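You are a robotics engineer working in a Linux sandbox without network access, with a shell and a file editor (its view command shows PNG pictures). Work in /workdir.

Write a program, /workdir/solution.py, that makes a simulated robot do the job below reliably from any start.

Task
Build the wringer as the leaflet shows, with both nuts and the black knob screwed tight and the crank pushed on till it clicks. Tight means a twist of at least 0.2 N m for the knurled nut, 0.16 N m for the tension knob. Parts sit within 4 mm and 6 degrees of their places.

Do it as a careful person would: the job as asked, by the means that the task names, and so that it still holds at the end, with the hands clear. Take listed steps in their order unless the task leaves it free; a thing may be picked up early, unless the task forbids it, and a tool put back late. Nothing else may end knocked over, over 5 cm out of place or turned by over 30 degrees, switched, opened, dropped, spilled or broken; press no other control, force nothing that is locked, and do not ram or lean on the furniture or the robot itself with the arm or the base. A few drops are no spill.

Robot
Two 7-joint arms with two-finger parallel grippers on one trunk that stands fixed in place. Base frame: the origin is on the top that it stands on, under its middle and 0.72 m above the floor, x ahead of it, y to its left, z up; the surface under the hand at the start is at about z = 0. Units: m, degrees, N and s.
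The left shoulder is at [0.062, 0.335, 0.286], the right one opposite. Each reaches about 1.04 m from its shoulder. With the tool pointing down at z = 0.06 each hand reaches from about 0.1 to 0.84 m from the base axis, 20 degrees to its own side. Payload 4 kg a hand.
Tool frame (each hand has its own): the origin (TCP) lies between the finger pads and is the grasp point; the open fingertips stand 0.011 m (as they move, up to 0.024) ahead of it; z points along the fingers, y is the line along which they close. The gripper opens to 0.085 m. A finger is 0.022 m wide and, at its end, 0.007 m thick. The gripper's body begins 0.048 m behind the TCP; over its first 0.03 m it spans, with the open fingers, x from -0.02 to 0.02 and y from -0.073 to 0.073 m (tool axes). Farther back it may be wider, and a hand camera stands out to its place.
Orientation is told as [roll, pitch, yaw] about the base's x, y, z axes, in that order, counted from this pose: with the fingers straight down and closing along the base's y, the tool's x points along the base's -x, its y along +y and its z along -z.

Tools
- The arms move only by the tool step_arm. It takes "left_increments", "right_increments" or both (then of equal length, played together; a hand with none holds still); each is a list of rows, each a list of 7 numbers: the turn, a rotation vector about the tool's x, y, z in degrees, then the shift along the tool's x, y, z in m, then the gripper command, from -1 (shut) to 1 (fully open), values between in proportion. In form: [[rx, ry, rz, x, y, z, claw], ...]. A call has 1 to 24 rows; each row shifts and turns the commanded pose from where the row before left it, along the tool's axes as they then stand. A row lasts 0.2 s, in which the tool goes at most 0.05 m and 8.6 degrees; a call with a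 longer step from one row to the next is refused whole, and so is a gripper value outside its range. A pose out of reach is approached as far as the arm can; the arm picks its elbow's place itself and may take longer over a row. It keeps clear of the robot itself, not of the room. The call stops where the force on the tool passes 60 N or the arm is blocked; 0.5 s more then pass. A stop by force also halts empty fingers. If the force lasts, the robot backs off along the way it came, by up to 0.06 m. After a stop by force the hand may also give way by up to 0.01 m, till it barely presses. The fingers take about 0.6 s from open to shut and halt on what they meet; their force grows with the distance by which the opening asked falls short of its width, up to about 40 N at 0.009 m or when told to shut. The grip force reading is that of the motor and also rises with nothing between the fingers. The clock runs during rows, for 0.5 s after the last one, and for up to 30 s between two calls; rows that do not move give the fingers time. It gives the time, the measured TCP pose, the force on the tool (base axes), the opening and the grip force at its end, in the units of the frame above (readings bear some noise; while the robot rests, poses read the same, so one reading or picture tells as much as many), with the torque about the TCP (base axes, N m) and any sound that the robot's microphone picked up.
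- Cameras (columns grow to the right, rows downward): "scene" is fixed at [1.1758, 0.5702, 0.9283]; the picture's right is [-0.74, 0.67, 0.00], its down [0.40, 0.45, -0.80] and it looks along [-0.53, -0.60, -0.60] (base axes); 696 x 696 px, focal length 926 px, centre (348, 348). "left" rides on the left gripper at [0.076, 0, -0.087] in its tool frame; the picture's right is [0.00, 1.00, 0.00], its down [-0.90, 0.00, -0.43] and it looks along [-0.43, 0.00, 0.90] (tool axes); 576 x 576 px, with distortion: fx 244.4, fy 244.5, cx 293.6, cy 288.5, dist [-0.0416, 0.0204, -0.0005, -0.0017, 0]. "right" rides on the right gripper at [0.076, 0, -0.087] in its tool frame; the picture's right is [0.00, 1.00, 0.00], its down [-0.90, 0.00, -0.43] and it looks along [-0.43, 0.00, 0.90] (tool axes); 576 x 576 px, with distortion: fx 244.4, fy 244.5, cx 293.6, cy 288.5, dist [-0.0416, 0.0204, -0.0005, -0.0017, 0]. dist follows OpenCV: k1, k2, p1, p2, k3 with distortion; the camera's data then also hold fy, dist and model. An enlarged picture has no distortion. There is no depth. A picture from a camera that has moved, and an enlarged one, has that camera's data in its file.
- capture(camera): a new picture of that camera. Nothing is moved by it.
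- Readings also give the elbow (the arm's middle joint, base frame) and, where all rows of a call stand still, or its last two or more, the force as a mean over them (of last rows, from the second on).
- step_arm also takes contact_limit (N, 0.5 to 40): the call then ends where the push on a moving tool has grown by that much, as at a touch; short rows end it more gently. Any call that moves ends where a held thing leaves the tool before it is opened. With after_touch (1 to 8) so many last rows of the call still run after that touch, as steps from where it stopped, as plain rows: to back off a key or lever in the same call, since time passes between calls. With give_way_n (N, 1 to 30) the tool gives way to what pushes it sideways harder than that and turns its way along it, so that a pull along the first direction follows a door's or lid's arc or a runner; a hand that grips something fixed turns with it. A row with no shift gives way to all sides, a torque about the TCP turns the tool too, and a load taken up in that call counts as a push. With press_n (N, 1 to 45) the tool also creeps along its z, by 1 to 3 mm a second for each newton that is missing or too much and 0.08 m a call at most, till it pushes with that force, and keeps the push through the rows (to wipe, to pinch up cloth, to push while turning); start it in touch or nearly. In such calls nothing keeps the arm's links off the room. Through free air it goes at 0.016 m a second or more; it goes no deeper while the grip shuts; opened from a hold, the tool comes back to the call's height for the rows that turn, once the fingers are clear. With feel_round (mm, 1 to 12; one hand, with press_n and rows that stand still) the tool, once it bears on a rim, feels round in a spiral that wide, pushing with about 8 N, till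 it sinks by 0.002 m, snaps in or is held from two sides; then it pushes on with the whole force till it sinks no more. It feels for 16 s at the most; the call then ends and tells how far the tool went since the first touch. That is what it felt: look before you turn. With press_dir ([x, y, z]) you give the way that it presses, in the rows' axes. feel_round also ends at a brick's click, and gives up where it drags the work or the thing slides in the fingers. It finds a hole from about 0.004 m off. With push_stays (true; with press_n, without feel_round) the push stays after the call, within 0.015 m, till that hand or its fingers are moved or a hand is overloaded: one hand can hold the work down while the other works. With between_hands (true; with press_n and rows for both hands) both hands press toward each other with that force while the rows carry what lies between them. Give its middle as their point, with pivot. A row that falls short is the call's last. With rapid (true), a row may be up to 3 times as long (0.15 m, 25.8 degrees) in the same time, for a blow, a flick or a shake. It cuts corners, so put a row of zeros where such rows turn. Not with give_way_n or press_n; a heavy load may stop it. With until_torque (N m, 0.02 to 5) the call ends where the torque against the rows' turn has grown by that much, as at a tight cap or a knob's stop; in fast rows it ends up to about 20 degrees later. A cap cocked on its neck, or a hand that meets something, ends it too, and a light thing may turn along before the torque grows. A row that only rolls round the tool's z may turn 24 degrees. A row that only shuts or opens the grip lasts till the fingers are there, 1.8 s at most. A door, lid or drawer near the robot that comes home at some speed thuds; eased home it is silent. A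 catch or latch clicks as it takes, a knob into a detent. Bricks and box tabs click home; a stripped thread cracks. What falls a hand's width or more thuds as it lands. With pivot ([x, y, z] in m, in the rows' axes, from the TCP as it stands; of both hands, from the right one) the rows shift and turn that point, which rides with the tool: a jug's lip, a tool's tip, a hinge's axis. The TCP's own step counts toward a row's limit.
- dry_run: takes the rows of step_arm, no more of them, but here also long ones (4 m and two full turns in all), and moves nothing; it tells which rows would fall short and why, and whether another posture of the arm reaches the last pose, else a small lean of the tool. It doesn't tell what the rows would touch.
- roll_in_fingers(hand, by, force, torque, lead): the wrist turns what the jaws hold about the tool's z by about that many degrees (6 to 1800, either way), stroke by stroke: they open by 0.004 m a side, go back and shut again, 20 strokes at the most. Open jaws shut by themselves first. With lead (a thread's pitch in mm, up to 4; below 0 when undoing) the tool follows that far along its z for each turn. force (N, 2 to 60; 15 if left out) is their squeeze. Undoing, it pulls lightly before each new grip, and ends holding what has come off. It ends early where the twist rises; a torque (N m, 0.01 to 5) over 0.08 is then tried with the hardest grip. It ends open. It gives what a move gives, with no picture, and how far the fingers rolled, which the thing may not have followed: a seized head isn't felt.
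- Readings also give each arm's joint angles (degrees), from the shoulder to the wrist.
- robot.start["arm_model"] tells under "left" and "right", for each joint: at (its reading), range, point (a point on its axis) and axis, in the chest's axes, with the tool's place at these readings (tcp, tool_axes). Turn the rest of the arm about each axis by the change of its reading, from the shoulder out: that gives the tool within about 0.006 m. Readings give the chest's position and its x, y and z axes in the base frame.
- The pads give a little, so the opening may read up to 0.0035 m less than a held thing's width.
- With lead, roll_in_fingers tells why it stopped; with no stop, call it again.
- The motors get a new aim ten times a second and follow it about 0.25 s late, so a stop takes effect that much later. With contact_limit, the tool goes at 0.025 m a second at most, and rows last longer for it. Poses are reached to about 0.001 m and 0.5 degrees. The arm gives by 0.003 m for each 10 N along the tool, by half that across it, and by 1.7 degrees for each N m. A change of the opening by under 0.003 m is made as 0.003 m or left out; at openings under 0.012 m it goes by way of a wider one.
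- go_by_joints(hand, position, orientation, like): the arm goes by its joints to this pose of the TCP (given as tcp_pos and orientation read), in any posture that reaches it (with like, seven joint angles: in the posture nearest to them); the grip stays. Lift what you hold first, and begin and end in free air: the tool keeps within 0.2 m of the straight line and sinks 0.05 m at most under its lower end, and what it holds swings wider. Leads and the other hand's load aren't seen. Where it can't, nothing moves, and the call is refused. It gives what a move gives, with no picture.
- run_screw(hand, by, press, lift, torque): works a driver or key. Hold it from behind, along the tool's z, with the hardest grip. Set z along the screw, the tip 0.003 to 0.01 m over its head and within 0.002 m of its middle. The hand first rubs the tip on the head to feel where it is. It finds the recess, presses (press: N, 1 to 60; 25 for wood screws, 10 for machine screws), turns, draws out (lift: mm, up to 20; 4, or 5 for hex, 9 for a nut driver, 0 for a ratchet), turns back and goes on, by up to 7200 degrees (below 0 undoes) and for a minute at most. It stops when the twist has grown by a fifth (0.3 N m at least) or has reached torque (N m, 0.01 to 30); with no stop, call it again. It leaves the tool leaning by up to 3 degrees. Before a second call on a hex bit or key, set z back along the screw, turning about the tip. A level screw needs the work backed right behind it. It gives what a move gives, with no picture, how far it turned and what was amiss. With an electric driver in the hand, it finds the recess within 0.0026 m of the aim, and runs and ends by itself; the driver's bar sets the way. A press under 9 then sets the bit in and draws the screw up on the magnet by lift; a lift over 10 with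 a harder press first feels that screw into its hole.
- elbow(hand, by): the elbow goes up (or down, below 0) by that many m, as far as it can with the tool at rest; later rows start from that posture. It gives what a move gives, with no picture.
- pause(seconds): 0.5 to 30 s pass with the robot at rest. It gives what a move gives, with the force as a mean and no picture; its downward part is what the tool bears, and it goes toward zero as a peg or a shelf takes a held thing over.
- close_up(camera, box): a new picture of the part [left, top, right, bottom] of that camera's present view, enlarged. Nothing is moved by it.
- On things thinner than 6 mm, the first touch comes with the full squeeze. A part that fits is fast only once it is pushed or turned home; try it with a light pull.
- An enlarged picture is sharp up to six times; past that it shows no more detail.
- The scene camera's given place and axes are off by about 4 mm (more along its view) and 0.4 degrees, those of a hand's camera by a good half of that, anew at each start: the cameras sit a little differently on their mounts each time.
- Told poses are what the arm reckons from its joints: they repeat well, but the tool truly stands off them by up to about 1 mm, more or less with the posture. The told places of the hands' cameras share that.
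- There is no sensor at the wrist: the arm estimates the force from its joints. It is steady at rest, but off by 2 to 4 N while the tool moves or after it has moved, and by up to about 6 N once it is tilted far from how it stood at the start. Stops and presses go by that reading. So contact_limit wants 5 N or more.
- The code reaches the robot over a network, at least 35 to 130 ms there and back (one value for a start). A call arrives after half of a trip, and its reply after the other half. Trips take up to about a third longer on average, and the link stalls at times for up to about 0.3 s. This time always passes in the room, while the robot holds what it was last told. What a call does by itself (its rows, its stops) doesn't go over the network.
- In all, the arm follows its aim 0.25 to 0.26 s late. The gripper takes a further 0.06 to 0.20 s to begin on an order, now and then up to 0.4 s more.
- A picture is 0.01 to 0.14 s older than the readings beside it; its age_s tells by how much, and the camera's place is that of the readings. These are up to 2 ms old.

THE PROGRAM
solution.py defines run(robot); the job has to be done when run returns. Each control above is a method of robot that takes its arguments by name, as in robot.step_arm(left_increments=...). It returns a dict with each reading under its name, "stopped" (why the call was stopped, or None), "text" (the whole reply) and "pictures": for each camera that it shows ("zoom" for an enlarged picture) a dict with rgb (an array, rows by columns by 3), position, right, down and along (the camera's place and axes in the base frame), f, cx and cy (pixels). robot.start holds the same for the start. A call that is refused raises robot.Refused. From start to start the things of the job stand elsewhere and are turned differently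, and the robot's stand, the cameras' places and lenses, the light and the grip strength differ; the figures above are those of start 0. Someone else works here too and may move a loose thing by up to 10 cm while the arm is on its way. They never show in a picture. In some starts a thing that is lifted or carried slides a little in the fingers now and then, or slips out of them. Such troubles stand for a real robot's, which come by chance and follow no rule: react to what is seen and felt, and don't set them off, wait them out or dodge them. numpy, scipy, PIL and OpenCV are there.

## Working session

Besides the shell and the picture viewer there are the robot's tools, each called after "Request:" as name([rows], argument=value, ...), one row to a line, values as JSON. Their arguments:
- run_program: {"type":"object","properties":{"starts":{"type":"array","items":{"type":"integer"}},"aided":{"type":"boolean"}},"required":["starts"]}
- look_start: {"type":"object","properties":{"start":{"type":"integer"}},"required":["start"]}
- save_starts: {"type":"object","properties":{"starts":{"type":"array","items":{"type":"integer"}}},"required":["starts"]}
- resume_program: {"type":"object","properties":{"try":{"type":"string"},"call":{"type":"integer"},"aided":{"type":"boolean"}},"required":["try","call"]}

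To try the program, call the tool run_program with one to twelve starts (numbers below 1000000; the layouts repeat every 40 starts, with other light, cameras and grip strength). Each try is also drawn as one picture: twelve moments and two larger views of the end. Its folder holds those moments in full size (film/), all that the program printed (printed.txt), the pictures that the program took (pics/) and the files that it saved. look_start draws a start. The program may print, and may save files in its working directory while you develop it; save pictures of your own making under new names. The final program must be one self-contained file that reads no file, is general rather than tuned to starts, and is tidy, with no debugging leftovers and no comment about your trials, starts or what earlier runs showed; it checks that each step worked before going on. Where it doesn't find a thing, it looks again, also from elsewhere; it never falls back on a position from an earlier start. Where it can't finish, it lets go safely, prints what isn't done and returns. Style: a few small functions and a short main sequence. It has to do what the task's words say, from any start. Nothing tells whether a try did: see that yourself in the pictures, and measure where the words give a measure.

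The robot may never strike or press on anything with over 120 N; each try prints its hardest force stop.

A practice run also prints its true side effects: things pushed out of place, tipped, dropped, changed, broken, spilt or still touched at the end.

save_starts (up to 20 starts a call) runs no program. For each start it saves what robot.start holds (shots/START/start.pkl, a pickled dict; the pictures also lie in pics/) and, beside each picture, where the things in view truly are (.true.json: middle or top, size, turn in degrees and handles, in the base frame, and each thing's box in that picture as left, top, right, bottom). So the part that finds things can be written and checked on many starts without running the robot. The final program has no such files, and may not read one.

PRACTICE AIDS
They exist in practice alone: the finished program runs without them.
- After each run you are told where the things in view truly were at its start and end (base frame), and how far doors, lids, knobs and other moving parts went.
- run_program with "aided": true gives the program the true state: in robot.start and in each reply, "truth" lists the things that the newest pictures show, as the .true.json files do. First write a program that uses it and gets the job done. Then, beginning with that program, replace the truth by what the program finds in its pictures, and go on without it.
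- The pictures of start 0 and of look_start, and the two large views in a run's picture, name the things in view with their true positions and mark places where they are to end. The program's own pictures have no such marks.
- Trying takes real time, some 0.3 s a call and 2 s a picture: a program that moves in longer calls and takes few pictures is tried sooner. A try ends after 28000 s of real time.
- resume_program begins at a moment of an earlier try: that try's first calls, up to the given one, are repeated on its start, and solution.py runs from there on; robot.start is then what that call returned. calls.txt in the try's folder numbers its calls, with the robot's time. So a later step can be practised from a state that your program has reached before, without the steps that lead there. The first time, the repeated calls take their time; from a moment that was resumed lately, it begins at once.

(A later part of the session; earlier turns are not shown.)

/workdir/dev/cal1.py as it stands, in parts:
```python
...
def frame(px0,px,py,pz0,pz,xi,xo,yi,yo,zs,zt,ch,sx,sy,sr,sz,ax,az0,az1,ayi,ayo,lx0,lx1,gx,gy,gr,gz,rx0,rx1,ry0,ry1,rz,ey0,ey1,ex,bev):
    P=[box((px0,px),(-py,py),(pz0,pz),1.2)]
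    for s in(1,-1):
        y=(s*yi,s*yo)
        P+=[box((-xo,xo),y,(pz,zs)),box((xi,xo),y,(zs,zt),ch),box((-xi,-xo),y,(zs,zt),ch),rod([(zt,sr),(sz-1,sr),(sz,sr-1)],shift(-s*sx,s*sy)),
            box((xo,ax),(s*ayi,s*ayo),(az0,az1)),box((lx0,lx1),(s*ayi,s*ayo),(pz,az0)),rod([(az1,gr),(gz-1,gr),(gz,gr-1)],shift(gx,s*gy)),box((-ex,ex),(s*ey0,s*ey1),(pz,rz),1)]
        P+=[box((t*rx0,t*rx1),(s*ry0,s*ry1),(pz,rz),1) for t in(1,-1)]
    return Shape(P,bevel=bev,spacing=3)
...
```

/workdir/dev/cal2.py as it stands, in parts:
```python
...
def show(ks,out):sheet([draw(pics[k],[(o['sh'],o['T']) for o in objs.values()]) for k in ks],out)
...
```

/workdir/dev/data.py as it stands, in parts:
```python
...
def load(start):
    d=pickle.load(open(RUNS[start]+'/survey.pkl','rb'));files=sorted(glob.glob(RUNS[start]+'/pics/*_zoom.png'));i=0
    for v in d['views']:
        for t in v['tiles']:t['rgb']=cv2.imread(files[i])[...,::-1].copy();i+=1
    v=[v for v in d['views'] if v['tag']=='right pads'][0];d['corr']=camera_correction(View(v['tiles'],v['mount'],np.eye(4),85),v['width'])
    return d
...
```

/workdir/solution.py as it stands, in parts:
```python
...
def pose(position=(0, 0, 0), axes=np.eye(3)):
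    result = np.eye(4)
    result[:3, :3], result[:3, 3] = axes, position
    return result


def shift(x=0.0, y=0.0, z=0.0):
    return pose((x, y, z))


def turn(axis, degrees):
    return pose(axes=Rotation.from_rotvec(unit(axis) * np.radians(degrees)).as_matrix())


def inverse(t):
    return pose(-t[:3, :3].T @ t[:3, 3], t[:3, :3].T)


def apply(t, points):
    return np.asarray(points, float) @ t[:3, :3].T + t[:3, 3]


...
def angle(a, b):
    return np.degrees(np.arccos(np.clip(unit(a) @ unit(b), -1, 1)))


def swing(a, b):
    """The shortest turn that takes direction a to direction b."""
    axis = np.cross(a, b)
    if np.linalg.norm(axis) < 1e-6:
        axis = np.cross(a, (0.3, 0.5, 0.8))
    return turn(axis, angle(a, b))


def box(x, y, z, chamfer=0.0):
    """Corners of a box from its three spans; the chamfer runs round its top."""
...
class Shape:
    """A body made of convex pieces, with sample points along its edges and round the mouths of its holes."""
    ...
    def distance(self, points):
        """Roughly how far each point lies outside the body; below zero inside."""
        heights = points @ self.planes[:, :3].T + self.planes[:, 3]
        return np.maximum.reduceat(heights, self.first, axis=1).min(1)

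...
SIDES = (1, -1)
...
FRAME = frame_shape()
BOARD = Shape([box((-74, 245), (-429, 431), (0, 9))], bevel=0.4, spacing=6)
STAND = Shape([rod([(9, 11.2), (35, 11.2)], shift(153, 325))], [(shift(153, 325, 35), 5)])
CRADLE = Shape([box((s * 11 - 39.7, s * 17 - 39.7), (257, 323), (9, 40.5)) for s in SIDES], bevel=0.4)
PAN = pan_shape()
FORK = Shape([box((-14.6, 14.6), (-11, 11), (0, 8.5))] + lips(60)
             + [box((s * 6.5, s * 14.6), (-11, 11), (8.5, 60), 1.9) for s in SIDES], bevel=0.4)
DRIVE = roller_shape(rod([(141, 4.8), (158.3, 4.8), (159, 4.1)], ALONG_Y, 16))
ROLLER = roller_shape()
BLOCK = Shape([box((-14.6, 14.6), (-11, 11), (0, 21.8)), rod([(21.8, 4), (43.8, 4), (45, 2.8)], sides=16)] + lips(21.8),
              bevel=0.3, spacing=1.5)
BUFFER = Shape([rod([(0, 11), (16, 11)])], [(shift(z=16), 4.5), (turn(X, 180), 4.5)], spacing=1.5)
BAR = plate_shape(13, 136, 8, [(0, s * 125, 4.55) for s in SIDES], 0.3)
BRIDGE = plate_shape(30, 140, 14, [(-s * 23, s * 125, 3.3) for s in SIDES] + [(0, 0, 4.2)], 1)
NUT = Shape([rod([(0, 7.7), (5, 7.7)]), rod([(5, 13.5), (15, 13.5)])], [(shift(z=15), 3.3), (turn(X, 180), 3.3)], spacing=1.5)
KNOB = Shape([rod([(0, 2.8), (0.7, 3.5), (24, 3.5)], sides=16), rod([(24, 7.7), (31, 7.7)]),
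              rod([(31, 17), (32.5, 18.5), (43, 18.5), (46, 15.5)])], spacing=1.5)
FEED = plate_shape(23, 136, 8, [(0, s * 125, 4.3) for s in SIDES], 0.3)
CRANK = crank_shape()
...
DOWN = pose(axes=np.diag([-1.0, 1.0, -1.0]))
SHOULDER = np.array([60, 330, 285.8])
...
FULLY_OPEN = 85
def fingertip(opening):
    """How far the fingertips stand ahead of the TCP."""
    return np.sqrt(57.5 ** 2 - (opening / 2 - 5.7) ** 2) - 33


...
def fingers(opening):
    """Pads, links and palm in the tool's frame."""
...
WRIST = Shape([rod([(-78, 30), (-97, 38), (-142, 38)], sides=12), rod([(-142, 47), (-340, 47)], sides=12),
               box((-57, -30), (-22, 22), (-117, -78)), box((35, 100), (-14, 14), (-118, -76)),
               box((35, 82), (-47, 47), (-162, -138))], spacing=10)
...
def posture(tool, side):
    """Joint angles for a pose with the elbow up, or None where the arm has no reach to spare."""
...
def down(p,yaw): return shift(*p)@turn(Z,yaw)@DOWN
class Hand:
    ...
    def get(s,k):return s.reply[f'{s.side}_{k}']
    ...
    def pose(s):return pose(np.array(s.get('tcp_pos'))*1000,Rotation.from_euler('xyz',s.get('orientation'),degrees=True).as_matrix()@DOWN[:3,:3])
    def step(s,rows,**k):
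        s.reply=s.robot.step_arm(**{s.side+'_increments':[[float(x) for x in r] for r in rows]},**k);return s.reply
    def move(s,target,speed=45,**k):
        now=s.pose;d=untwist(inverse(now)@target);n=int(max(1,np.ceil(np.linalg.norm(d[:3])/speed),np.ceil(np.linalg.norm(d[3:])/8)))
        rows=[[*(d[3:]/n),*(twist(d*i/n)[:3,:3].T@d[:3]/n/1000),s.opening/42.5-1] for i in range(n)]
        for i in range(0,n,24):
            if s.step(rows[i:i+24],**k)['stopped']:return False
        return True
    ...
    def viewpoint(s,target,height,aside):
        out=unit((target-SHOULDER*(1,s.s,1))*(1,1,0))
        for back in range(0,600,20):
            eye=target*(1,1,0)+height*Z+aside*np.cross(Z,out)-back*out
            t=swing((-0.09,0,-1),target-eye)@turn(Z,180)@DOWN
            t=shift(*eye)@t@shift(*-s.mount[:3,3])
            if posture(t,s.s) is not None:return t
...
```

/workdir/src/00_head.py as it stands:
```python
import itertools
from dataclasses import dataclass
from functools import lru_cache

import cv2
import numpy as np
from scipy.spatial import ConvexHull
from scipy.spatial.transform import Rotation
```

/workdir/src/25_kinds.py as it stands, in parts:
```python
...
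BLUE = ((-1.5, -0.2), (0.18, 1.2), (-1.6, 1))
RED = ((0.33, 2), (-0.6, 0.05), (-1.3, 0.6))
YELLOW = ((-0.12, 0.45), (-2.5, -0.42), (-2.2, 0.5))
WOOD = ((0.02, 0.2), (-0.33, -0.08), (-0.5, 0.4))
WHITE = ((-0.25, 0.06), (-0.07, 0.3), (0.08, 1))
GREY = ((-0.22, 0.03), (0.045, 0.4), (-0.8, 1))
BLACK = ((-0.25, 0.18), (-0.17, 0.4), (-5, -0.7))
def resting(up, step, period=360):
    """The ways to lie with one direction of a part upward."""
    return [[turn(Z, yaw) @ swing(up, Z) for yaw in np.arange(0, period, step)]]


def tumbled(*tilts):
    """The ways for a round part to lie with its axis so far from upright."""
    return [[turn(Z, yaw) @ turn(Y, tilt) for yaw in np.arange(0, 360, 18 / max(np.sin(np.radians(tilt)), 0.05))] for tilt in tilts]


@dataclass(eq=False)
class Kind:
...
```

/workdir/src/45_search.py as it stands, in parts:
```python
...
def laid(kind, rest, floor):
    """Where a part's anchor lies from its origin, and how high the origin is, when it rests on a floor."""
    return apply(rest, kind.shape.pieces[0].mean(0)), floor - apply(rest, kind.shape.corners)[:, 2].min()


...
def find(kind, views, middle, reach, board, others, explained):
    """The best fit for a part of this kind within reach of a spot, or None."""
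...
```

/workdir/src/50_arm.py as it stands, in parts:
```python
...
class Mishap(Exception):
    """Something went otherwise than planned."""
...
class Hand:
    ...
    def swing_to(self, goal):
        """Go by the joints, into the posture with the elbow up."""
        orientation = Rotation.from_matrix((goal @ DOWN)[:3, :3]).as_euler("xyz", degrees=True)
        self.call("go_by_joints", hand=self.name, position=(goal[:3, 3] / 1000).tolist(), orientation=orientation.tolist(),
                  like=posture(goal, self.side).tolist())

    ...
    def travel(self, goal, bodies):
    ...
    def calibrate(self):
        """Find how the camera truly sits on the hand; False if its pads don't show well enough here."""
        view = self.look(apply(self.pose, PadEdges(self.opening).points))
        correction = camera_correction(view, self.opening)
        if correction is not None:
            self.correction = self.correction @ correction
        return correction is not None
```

```bash
cd /workdir && python3 - <<'E'
p='/workdir/src/25_kinds.py';s=open(p).read()
a=s.index('@dataclass')
s=s[:a]+'''def turns(axis, count):
    return [turn(axis, 360 * i / count) for i in range(count)]


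def either_way_up(twins, height):
    return twins + [shift(z=height) @ turn(Y, 180) @ twin for twin in twins]


@dataclass(eq=False)
class Kind:
    """How a part looks and lies; its twins are the poses in which it is the same, its ups the ways to set it down."""

    name: str
    shape: Shape
    colour: tuple
    girth: float
    zone: tuple
    rests: list
    twins: list
    ups: tuple = (Z,)


@dataclass(eq=False)
class Part:
    kind: Kind
    at: np.ndarray
    width: float = 0.0


MIDDLE, LEFT_END, RIGHT_END = (90, 0, 0), (100, 340, 0), (85, -330, 0)
KINDS = {kind.name: kind for kind in (
    Kind("frame", FRAME, BLUE, 120, MIDDLE, resting(Z, 4), turns(Z, 1)),
    Kind("pressure roller", ROLLER, RED, 42, MIDDLE, resting(Z, 3, 180), either_way_up(turns(Y, 36), 0) + [turn(Z, 180) @ t for t in turns(Y, 36)]),
    Kind("drive roller", DRIVE, WHITE, 42, MIDDLE, resting(Z, 3), turns(Y, 36)),
    Kind("bridge", BRIDGE, BLUE, 60, RIGHT_END, resting(Z, 3, 180), turns(Z, 2)),
    Kind("bar", BAR, GREY, 26, RIGHT_END, resting(Z, 2.5, 180), either_way_up(turns(Z, 2), 8)),
    Kind("feed board", FEED, WOOD, 46, RIGHT_END, resting(Z, 2.5, 180), either_way_up(turns(Z, 2), 8)),
    Kind("drip pan", PAN, GREY, 58, LEFT_END, resting(Z, 4, 180), turns(Z, 2)),
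    Kind("crank", CRANK, BLUE, 20, LEFT_END, resting(Z, 10) + resting(X, 10) + resting(-X, 10), turns(Z, 1), (X, -X)),
    Kind("fork", FORK, YELLOW, 30, LEFT_END, resting(Z, 12, 180) + resting(Y, 12) + resting(X, 12), turns(Z, 2), (Z, Y)),
    Kind("knob", KNOB, BLACK, 30, LEFT_END, resting(Z, 12, 60) + resting(-Z, 12, 60) + tumbled(67, 90, 110), turns(Z, 6), (X,)),
    Kind("block", BLOCK, GREY, 26, LEFT_END, resting(Z, 12, 180) + resting(Y, 12) + resting(X, 12) + resting((0, 0.75, -0.66), 12),
         turns(Z, 2), (Z, Y)),
    Kind("buffer", BUFFER, BLACK, 20, LEFT_END, tumbled(0, 25, 50, 90), either_way_up(turns(Z, 36), 16)),
    Kind("nut", NUT, YELLOW, 24, LEFT_END, tumbled(0, 22, 45, 68, 90, 140, 180), turns(Z, 36), (Z, X)),
)}
'''
s=s.replace("either_way_up(turns(Y, 36), 0) + [turn(Z, 180) @ t for t in turns(Y, 36)]","[a @ b for a in turns(Z, 2) for b in turns(Y, 36)]")
open(p,'w').write(s)
E
cat > src/35_leaflet.py <<'E'

# ---------------------------------------------------------------- the leaflet's steps, and the grips that serve them

ALL_ROUND = range(-180, 180, 15)
NEAR_UPRIGHT = range(-30, 31, 10)


@dataclass(eq=False)
class Grip:
    at: np.ndarray
    width: float
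    cost: float


def pinches(centre, across, width, depth, tilts, cost=0.0, lead=0.0, sides=SIDES):
    """Grips across a direction with the fingertips so deep past a centre; lead moves them toward the camera's side."""
    return [Grip(shift(*centre) @ turn(across, tilt) @ pose(axes=np.c_[np.cross(s * across, -Z), s * across, -Z])
                 @ shift(lead, 0, depth - fingertip(width)), width, cost) for tilt in tilts for s in sides]


def slanted(grips, degrees, corner):
    """Grips rolled about one long edge of a plate, so that they pinch it from corner to corner."""
    return [Grip(shift(*corner) @ turn(Y, degrees) @ shift(*-np.array(corner)) @ grip.at, grip.width, grip.cost) for grip in grips]


@dataclass(eq=False)
class Step:
    """A part's seats in the frame, how long its way in is, and the poses (leeway) in which it may be let go there."""

    kind: Kind
    seats: list
    entry: float
    grips: list
    leeway: list = field(default_factory=lambda: [np.eye(4)])
    lean: float = 32
    way: np.ndarray = field(default_factory=lambda: -Z)
    pitch: float = 0.0
    turns: float = 0.0


def pair(x, z):
    return [shift(x, -125, z), shift(-x, 125, z)]


ROLLER_GRIPS = pinches((0, 0, 0), X, 42, 10, NEAR_UPRIGHT)
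ROLLED = [turn(Y, tilt) for tilt in (0, -8, 8, 15)]
LEAFLET = [
    Step(KINDS["drip pan"], [shift(z=25)], 5, pinches((0, 0, 14), X, 58, 7, NEAR_UPRIGHT)
         + [grip for lead in (-25, 25) for grip in pinches((0, 0, 14), X, 58, 5, NEAR_UPRIGHT, 1.5, lead)],
         [np.eye(4), shift(z=3.5) @ turn(Y, 7), shift(z=6.5) @ turn(Y, 13)]),
    Step(KINDS["fork"], pair(0, 79), 120, pinches((0, 0, 55), Y, 22, 5, ALL_ROUND) + pinches((0, 0, 45), X, 42, 5, ALL_ROUND, 1), lean=20),
    Step(KINDS["drive roller"], [shift(z=94)], 111, ROLLER_GRIPS, ROLLED),
    Step(KINDS["pressure roller"], [shift(z=136)], 69, ROLLER_GRIPS, ROLLED),
    Step(KINDS["block"], pair(0, 141.3), 58, pinches((0, 0, 16), Y, 22, 5, ALL_ROUND) + pinches((0, 0, 11), X, 42, 4, ALL_ROUND, 1), lean=20),
    Step(KINDS["buffer"], pair(0, 163), 36, pinches((0, 0, 8), Y, 22, 4, NEAR_UPRIGHT) + pinches((0, 0, 8), Y, 22, 2, ALL_ROUND, 1), lean=20),
    Step(KINDS["bar"], [shift(z=179)], 20, pinches((0, 0, 4), X, 26, 6, NEAR_UPRIGHT, 0, 20) + pinches((0, 0, 4), X, 26, 2.5, NEAR_UPRIGHT, 1, 20)),
    Step(KINDS["bridge"], [shift(z=199)], 26, pinches((0, 0, 7), X, 60, 7, NEAR_UPRIGHT, 0, 20) + pinches((0, 0, 7), X, 60, 3, NEAR_UPRIGHT, 1, 20)),
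    Step(KINDS["nut"], pair(23, 219), 6, pinches((0, 0, 10), Y, 27, 4, NEAR_UPRIGHT) + pinches((0, 0, 10), Y, 27, 2.5, ALL_ROUND, 0.7),
         turns(Z, 24), lean=50, pitch=1, turns=6),
    Step(KINDS["knob"], [shift(z=196.5)], 17, pinches((0, 0, 38), X, 35, 5, ALL_ROUND) + pinches((0, 0, 38), Y, 38, 5, ALL_ROUND, 1),
         turns(Z, 24), lean=50, pitch=1.25, turns=6),
    Step(KINDS["feed board"], [shift(62, 0, 101)], 9, slanted(pinches((0.35, 0, 8), X, 46.7, 5, (-15, 0, 15), 0, 18), 10, (-23, 0, 8)),
         [shift(z=6) @ turn(Y, 16)]),
    Step(KINDS["crank"], [shift(0, 142, 94)], 17, pinches((0, 13, 0), X, 21, 12, (-55,), 0, 0, (-1,))
         + pinches((0, 13, 0), X, 21, 12, (-45, -35), 6, 0, (-1,)), lean=60, way=-Y),
]
E
sed -i 's/^from dataclasses import dataclass$/from dataclasses import dataclass, field/' src/00_head.py
cat > src/55_bench.py <<'E'

# ---------------------------------------------------------------- what stands where

FURNITURE = (BOARD, STAND, CRADLE)
KEEP_OUT = Shape([box((-400, -125), (-640, 60), (0, 330)), box((-400, 400), (-700, -610), (0, 900))], spacing=40)
FRAME_SPOTS = ((420, -305, 0), (420, -50, 0), (420, -560, 0), (420, 200, 0))
SURE, LIKELY = 0.6, 0.45


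class Bench:
    """The kit board, the frame, the loose parts (base frame) and the fitted ones (the frame's own frame)."""

    def __init__(self):
        self.board = self.frame = self.lost_at = None
        self.loose, self.fitted = [], []

    def parts(self, without=None):
        placed = [(part.kind, self.frame @ part.at) for part in self.fitted if part is not without]
        return [(KINDS["frame"], self.frame)] + placed + [(part.kind, part.at) for part in self.loose if part is not without]

    def bodies(self, without=None):
        if self.board is None:
            return [(BOARD, np.eye(4))]
        return [(shape, self.board) for shape in FURNITURE] + [(kind.shape, at) for kind, at in self.parts(without)]

    def missing(self):
        needed = {step.kind: len(step.seats) for step in LEAFLET}
        return [kind for kind in KINDS.values() for _ in range(needed.get(kind, 0) - sum(p.kind is kind for p in self.loose + self.fitted))]

    def search(self, kind, views, middle, reach, without=None):
        explained = [(other.shape, at) for other, at in self.parts(without) if other.colour == kind.colour]
        return find(kind, views, middle, reach, self.board, self.bodies(without)[1:], explained)


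def two_views(hand, bench, spot, height, reach, asides=(-70, 70)):
    views = []
    for aside in sorted(asides, key=lambda a: np.linalg.norm((hand.viewpoint(spot, height, a) - hand.pose)[:3, 3])):
        hand.travel(hand.viewpoint(spot, height, aside), bench.bodies())
        views.append(hand.look(spot + box((-reach, reach), (-reach, reach), (0, 40))))
    return views


def level(at):
    return shift(*at[:2, 3]) @ turn(Z, np.degrees(np.arctan2(at[1, 0], at[0, 0])))


def find_frame(hand, bench):
    """Look over the bench till the frame is found; returns the views that show it."""
    calibrated = False
    for height, spot in itertools.product((480, 410), np.array(FRAME_SPOTS, float)):
        hand.swing_to(hand.viewpoint(spot, height, -70))
        calibrated = calibrated or hand.calibrate()
        views = two_views(hand, bench, spot, height, 330)
        found = find(KINDS["frame"], views, spot, 260, None, [], [])
        if calibrated and found and found.share > LIKELY + 0.07:
            bench.frame = bench.board = level(found.at)
            return views
    raise Mishap("the frame is nowhere to be seen")


def note_parts(bench, kinds, views, spot, reach, least):
    for kind in kinds:
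        found = bench.search(kind, views, spot, reach)
        if found and found.share > least:
            bench.loose.append(Part(kind, found.at))


def take_stock(hand, bench):
    """Find the frame, then each part at the end of the kit board where its kind is laid out."""
    views = find_frame(hand, bench)
    for zone in (MIDDLE, RIGHT_END, LEFT_END):
        spot = apply(bench.board, zone)
        views = views if zone == MIDDLE else two_views(hand, bench, spot, 410, 200)
        note_parts(bench, [kind for kind in bench.missing() if kind.zone == zone], views, spot, 260, LIKELY)


def look_for(hand, bench, kind):
    """Search for a part, first where it was last, then all over the bench from ever other places."""
    zones = [apply(bench.board, zone) for zone in dict.fromkeys((kind.zone, MIDDLE, LEFT_END, RIGHT_END))]
    spots = [(zone, 410, 240) for zone in zones]
    spots += [(zone + (x, y, 0), 290, 170) for zone in zones for x in (90, -90) for y in (100, -100)]
    if bench.lost_at is not None:
        spots.insert(0, (bench.lost_at * (1, 1, 0), 340, 190))
    for spot, height, reach in spots:
        note_parts(bench, [k for k in bench.missing() if k is kind], two_views(hand, bench, spot, height, reach), spot, reach + 20, LIKELY)
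        if any(part.kind is kind for part in bench.loose):
            return
    raise Mishap(f"no {kind.name} is to be seen")
E
cat > src/60_plan.py <<'E'

# ---------------------------------------------------------------- choosing a grip

STAND_OFF, HOVER, RELEASE = 70, 14, 8
TOO_DEAR = 40.0


@dataclass
class Plan:
    """Grip the part, taken as its twin, with the fingers so wide, and bring it to the goal (in the frame's own frame)."""

    cost: float
    part: Part = None
    grip: Grip = None
    twin: np.ndarray = None
    opening: float = 0.0
    goal: np.ndarray = None
    seats: bool = False

    @property
    def tool(self):
        return self.part.at @ self.twin @ self.grip.at


def gap(shape, at, other, other_at):
    """How near the edges of one shape come to another, up to 20 mm."""
    points = apply(inverse(other_at) @ at, shape.skin)
    points = points[((points > other.corners.min(0) - 20) & (points < other.corners.max(0) + 20)).all(1)]
    return min(other.distance(points).min(), 20) if len(points) else 20


def clearance(tool, opening, bodies):
    """How near the hand comes to the table or to any of the bodies."""
    least = 20
    for shape in (fingers(round(opening)), WRIST):
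        middle = apply(tool, shape.middle)
        near = [(other, at) for other, at in bodies if other.distance(apply(inverse(at), middle[None]))[0] < shape.radius + 20]
        least = min(least, apply(tool, shape.corners)[:, 2].min(),
                    *(gap(shape, tool, other, at) for other, at in near), *(gap(other, at, shape, tool) for other, at in near))
    return least


def crowding(stations, bodies):
    """The cost of passing close to things at these (pose, opening) stations."""
    least = 20
    for tool, opening in stations:
        least = min(least, clearance(tool, opening, bodies))
        if least < -2:
            return np.inf
    return (max(0, 4 - least) / 2) ** 2


def lean(tool):
    return np.degrees(np.arccos(np.clip(-tool[..., 2, 2], -1, 1)))


def strain(tools, side):
    """The cost for the arm of the first pose, provided that it reaches them all."""
    postures = [posture(tool, side) for tool in tools]
    if any(joints is None for joints in postures):
        return np.inf
    return (lean(tools[0]) / 20) ** 2 + (postures[0][6] / 130) ** 4 + 0.1 * abs(postures[0][6] / 130)


def cheapest(options, rest_of_cost, limit=TOO_DEAR):
    """The (cost, item) that costs least, from (least possible cost, item) options; the rest is worked out only as needed."""
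    chosen = (np.inf, None)
    for least, item in sorted(options, key=lambda option: option[0]):
        if least >= min(chosen[0], limit):
            break
        cost = least + rest_of_cost(item)
        chosen = (cost, item) if cost < chosen[0] else chosen
    return chosen


def way_to_take(kind, at, grip, bodies, side, limit=TOO_DEAR):
    """The cost of closing a grip on a part that lies at a pose, and the twin and opening to do it with."""
    def cost_of(option):
        tool, opening = at @ option[0] @ grip.at, option[1]
        return crowding([(tool, opening)] + [(tool @ shift(z=-back), opening) for back in (15, 40, STAND_OFF)], bodies + [(kind.shape, at)]) \
            + crowding([(tool, grip.width), (shift(z=30) @ tool, grip.width), (shift(z=90) @ tool, grip.width)], bodies)

    options = []
    for twin in kind.twins:
        tool = at @ twin @ grip.at
        if lean(tool) < 58:
            cost = strain([tool, tool @ shift(z=-STAND_OFF), shift(z=60) @ tool], side)
            options += [(cost + extra, (twin, min(grip.width + room, FULLY_OPEN))) for room, extra in ((17, 0), (9, 0.7))]
    return cheapest(options, cost_of, limit)


def way_to_leave(goals, grip, way, entry, most_lean, bodies, side, limit=TOO_DEAR):
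    """The cost of bringing a gripped part in along its way to the best of the goals, and which of them that is."""
    def cost_of(index):
        tool = goals[index] @ grip.at
        coming = [(pose(-way * rise) @ tool, grip.width) for rise in np.arange(0, entry + HOVER, 20)]
        return crowding([(tool @ shift(z=-back), grip.width + RELEASE) for back in (0, 15, 40)] + coming, bodies)

    tools = [goal @ grip.at for goal in goals]
    return cheapest([(strain([tool, pose(-way * (entry + HOVER)) @ tool], side), index)
                     for index, tool in enumerate(tools) if lean(tool) < most_lean], cost_of, limit)


def obstacles(bench, without):
    return bench.bodies(without) + [(KEEP_OUT, bench.board)]


def plan_between(part, at, grips, goals, leave, bodies, side, limit=TOO_DEAR):
    """The best plan to take a part from a pose to one of the goals; leave(grip) gives the cost of the end and its goal."""
    def rest_of_cost(grip):
        cost, index = leave(grip)
        taking, choice = way_to_take(part.kind, at, grip, bodies, side, limit - cost)
        plans[grip] = Plan(grip.cost + cost + taking, part, grip, *choice, goals[index]) if choice else None
        return cost + taking - least[grip] + grip.cost

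    plans, starts, ends = {}, at @ np.array(part.kind.twins), np.array(goals)
    least = {grip: grip.cost + (lean(starts @ grip.at).min() / 20) ** 2 + (lean(ends @ grip.at).min() / 20) ** 2 for grip in grips}
    cost, grip = cheapest([(cost, grip) for grip, cost in least.items()], rest_of_cost, limit)
    return plans[grip] if grip else Plan(np.inf)


def free_spot(bench, part, side):
    """A spot on the kit board with room round it, in easy reach."""
    spots = apply(bench.board, [(x, y, 9) for x in range(-30, 210, 15) for y in range(-385, 390, 15)])
    taken = np.vstack([apply(at, shape.skin[::3])[:, :2] for shape, at in bench.bodies(part)[1:]])
    room = cKDTree(taken).query(spots[:, :2])[0]
    from_frame = np.linalg.norm(spots - bench.frame[:3, 3], axis=1)
    span = np.linalg.norm((spots - SHOULDER * (1, side, 1))[:, :2], axis=1)
    merit = np.minimum(room, part.kind.shape.radius + 45) + np.minimum(from_frame, 270) / 2 - np.abs(span - 520) / 12
    return spots[np.where(room > min(part.kind.shape.radius + 12, room.max() - 1), merit, -np.inf).argmax()]


def lying_at(spot, kind, up):
    """The poses, all round, in which a part lies at a spot with one of its directions upward."""
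    rests = [turn(Z, yaw) @ swing(up, Z) for yaw in range(0, 360, 30)]
    return [pose(spot - apply(rest, kind.shape.middle) * (1, 1, 0) + Z * laid(kind, rest, 0)[1]) @ rest for rest in rests]


def plan_step(bench, step, seat, part, side):
    """The best plan to bring a part to its seat or, if that is awkward, to lay it down where it no longer is."""
    bodies = obstacles(bench, part)
    goals = [bench.frame @ seat @ leeway for leeway in step.leeway]
    seating = lru_cache(None)(lambda grip: way_to_leave(goals, grip, bench.frame[:3, :3] @ step.way, step.entry, step.lean, bodies, side))
    plan = plan_between(part, part.at, step.grips, goals, seating, bodies, side)
    plan.seats = True
    if plan.cost > 14:
        spot = free_spot(bench, part, side)
        for up in part.kind.ups:
            onward = [(plan_between(part, at, step.grips, goals, seating, bodies, side, 16).cost, at) for at in lying_at(spot, part.kind, up)]
            least = min(cost for cost, _ in onward)
            rests = [at for cost, at in onward if cost <= least + 2]
            relay = plan_between(part, part.at, step.grips, rests, lambda grip: way_to_leave(rests, grip, -Z, 0, 58, bodies, side), bodies, side)
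            relay.cost = relay.cost / 2 + min(least, 25) + 8
            plan = min(plan, relay, key=lambda p: p.cost)
    if plan.cost < np.inf:
        plan.goal = inverse(bench.frame) @ plan.goal
    return plan
E
sed -i 's/^from scipy.spatial import ConvexHull$/from scipy.spatial import ConvexHull, cKDTree/' src/00_head.py
cat > dev/trace.py <<'E'

# ================================================================ DEV TRACE (not part of the final program)
import pickle,time,os,sys
cv2.setNumThreads(1)
np.set_printoptions(precision=1,suppress=True,linewidth=200)
class T: calls=0;looks=0;bench=None;hands=None;truth={};t0=time.time();tag=''
def P(*a):
    with open('log.txt','a') as f:print(*a,file=f)
def brief(t):return f"{t[:3,3]} {Rotation.from_matrix(t[:3,:3]).as_euler('xyz',degrees=True)}"
def state(b):return dict(board=b.board,frame=b.frame,lost_at=b.lost_at,loose=[(p.kind.name,p.at) for p in b.loose],fitted=[(p.kind.name,p.at) for p in b.fitted])
class Spy:
    def __init__(s,robot):s.r=robot;s.start=robot.start;s.Refused=robot.Refused;s.tiles=[]
    def __getattr__(s,name):
        def f(**k):
            r=getattr(s.r,name)(**k);T.calls+=1
            if 'truth' in r:
                tr=r['truth'];T.truth=tr['things'] if isinstance(tr,dict) else tr
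            if name=='close_up':
                s.tiles.append({a:b for a,b in r['pictures']['zoom'].items() if a!='rgb'}|{'call':T.calls});return r
            h=k.get('hand') or ('left' if 'left_increments' in k else 'right')
            o={a:(len(b) if a.endswith('increments') else b) for a,b in k.items() if a not in('hand','position','orientation','like','press_dir')}
            extra=[l for l in r['text'].split('\n') if not l.startswith(('left_','right_','chest','time','left joints','right joints','truth','stopped','heard')) and l.strip()]
            P(f"   [{T.calls}] {r['time']:.1f} {name[:5]} {h[0]} {list(o.values()) if len(o)==1 else o} p{np.array(r[h+'_tcp_pos'])*1000} o{r[h+'_orientation']} F{r[h+'_force']} w{r[h+'_grip_width']*1000:.1f} j7 {r[h+'_joint angles'][6]}",('STOP '+r['stopped'][:90]) if r['stopped'] else '',('HEARD '+str(r['heard'])) if r.get('heard') else '',' | '.join(extra)[:260])
            return r
        return f
_look=Hand.look
def look(self,points):
    self.robot.tiles=[];v=_look(self,points);T.looks+=1
    rec=dict(n=T.looks,tag=T.tag,tiles=self.robot.tiles,mount=self.mount,correction=self.correction,opening=round(self.opening),truth=T.truth,state=state(T.bench),load=self.load and (self.load.kind.name,self.load.at))
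    with open('looks.pkl','ab') as f:pickle.dump(rec,f)
    P(f'   look #{T.looks} {T.tag} f={v.f:.0f} calls {rec["tiles"][0]["call"]}..');return v
Hand.look=look
def traced(name,show=lambda r,*a:''):
    g=globals()[name]
    def f(*a,**k):
        old=T.tag;T.tag=name;t=time.process_time()
        try:r=g(*a,**k)
        except Mishap as m:P(f'  {name} MISHAP: {m}');raise
        finally:T.tag=old
        P(f'  {name} ({time.process_time()-t:.1f}s)',show(r,*a));return r
    globals()[name]=f
NAMES={'fork':'bearing fork','block':'pressure block','buffer':'rubber buffer','bar':'pressure bar','bridge':'bridge plate','nut':'knurled nut','knob':'tension knob'}
def versus(kind,at,truth=None):
    c=apply(at,kind.shape.middle);tr=[x for x in (truth or T.truth) if x['name']==NAMES.get(kind.name,kind.name)]
    if not tr:return ''
    x=min(tr,key=lambda x:np.linalg.norm(np.array(x['centre'])*1000-c))
    return f"err{c-np.array(x['centre'])*1000} tilt {angle(at[:3,2],Z):.1f}/{x['tilt']}"
def showfit(kind,f):return f'{kind.name} none' if not f else f'{kind.name} {f.share:.2f}/{f.amount:.0f} {brief(f.at)} {versus(kind,f.at)}'
traced('find',lambda r,k,*a:showfit(k,r))
_bench=Bench.__init__
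def bench_init(self):_bench(self);T.bench=self
Bench.__init__=bench_init
E
cat > dev/survey_main.py <<'E'
def run(robot):
    robot=Spy(robot);bench=Bench()
    left,right=Hand(robot,'left'),Hand(robot,'right')
    for h in(left,right):h.move(shift(z=max(0,380-h.pose[2,3]))@h.pose)
    left.swing_to(shift(300,520,350)@turn(Z,180)@DOWN)
    take_stock(right,bench)
    pickle.dump(state(bench),open('bench.pkl','wb'))
    print('missing',[k.name for k in bench.missing()])
E
cat > dev/build.sh <<'E'
#!/bin/bash
# build.sh [dev files...] : src + dev layers -> solution.py
cd /workdir; cat src/*.py "$@" > solution.py; python3 -c "import ast;ast.parse(open('solution.py').read())" && wc -l solution.py
E
chmod +x dev/build.sh; dev/build.sh dev/trace.py dev/survey_main.py; python3 -c "import time;t=time.time();import solution;print(time.time()-t)"; cat runs/015_start0/calls.txt | head -12; free -m
```

```text
1147 solution.py
0.6400089263916016
1 6.4 s go_by_joints
2 6.5 s close_up
3 13.1 s go_by_joints
4 13.2 s close_up
5 13.2 s close_up
6 13.3 s close_up
7 13.3 s close_up
8 13.4 s close_up
9 14.9 s step_arm
10 15.0 s close_up
11 15.0 s close_up
12 15.1 s close_up
               total        used        free      shared  buff/cache   available
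Mem:            3984         342        3587          13         275        3642
Swap:              0           0           0
```

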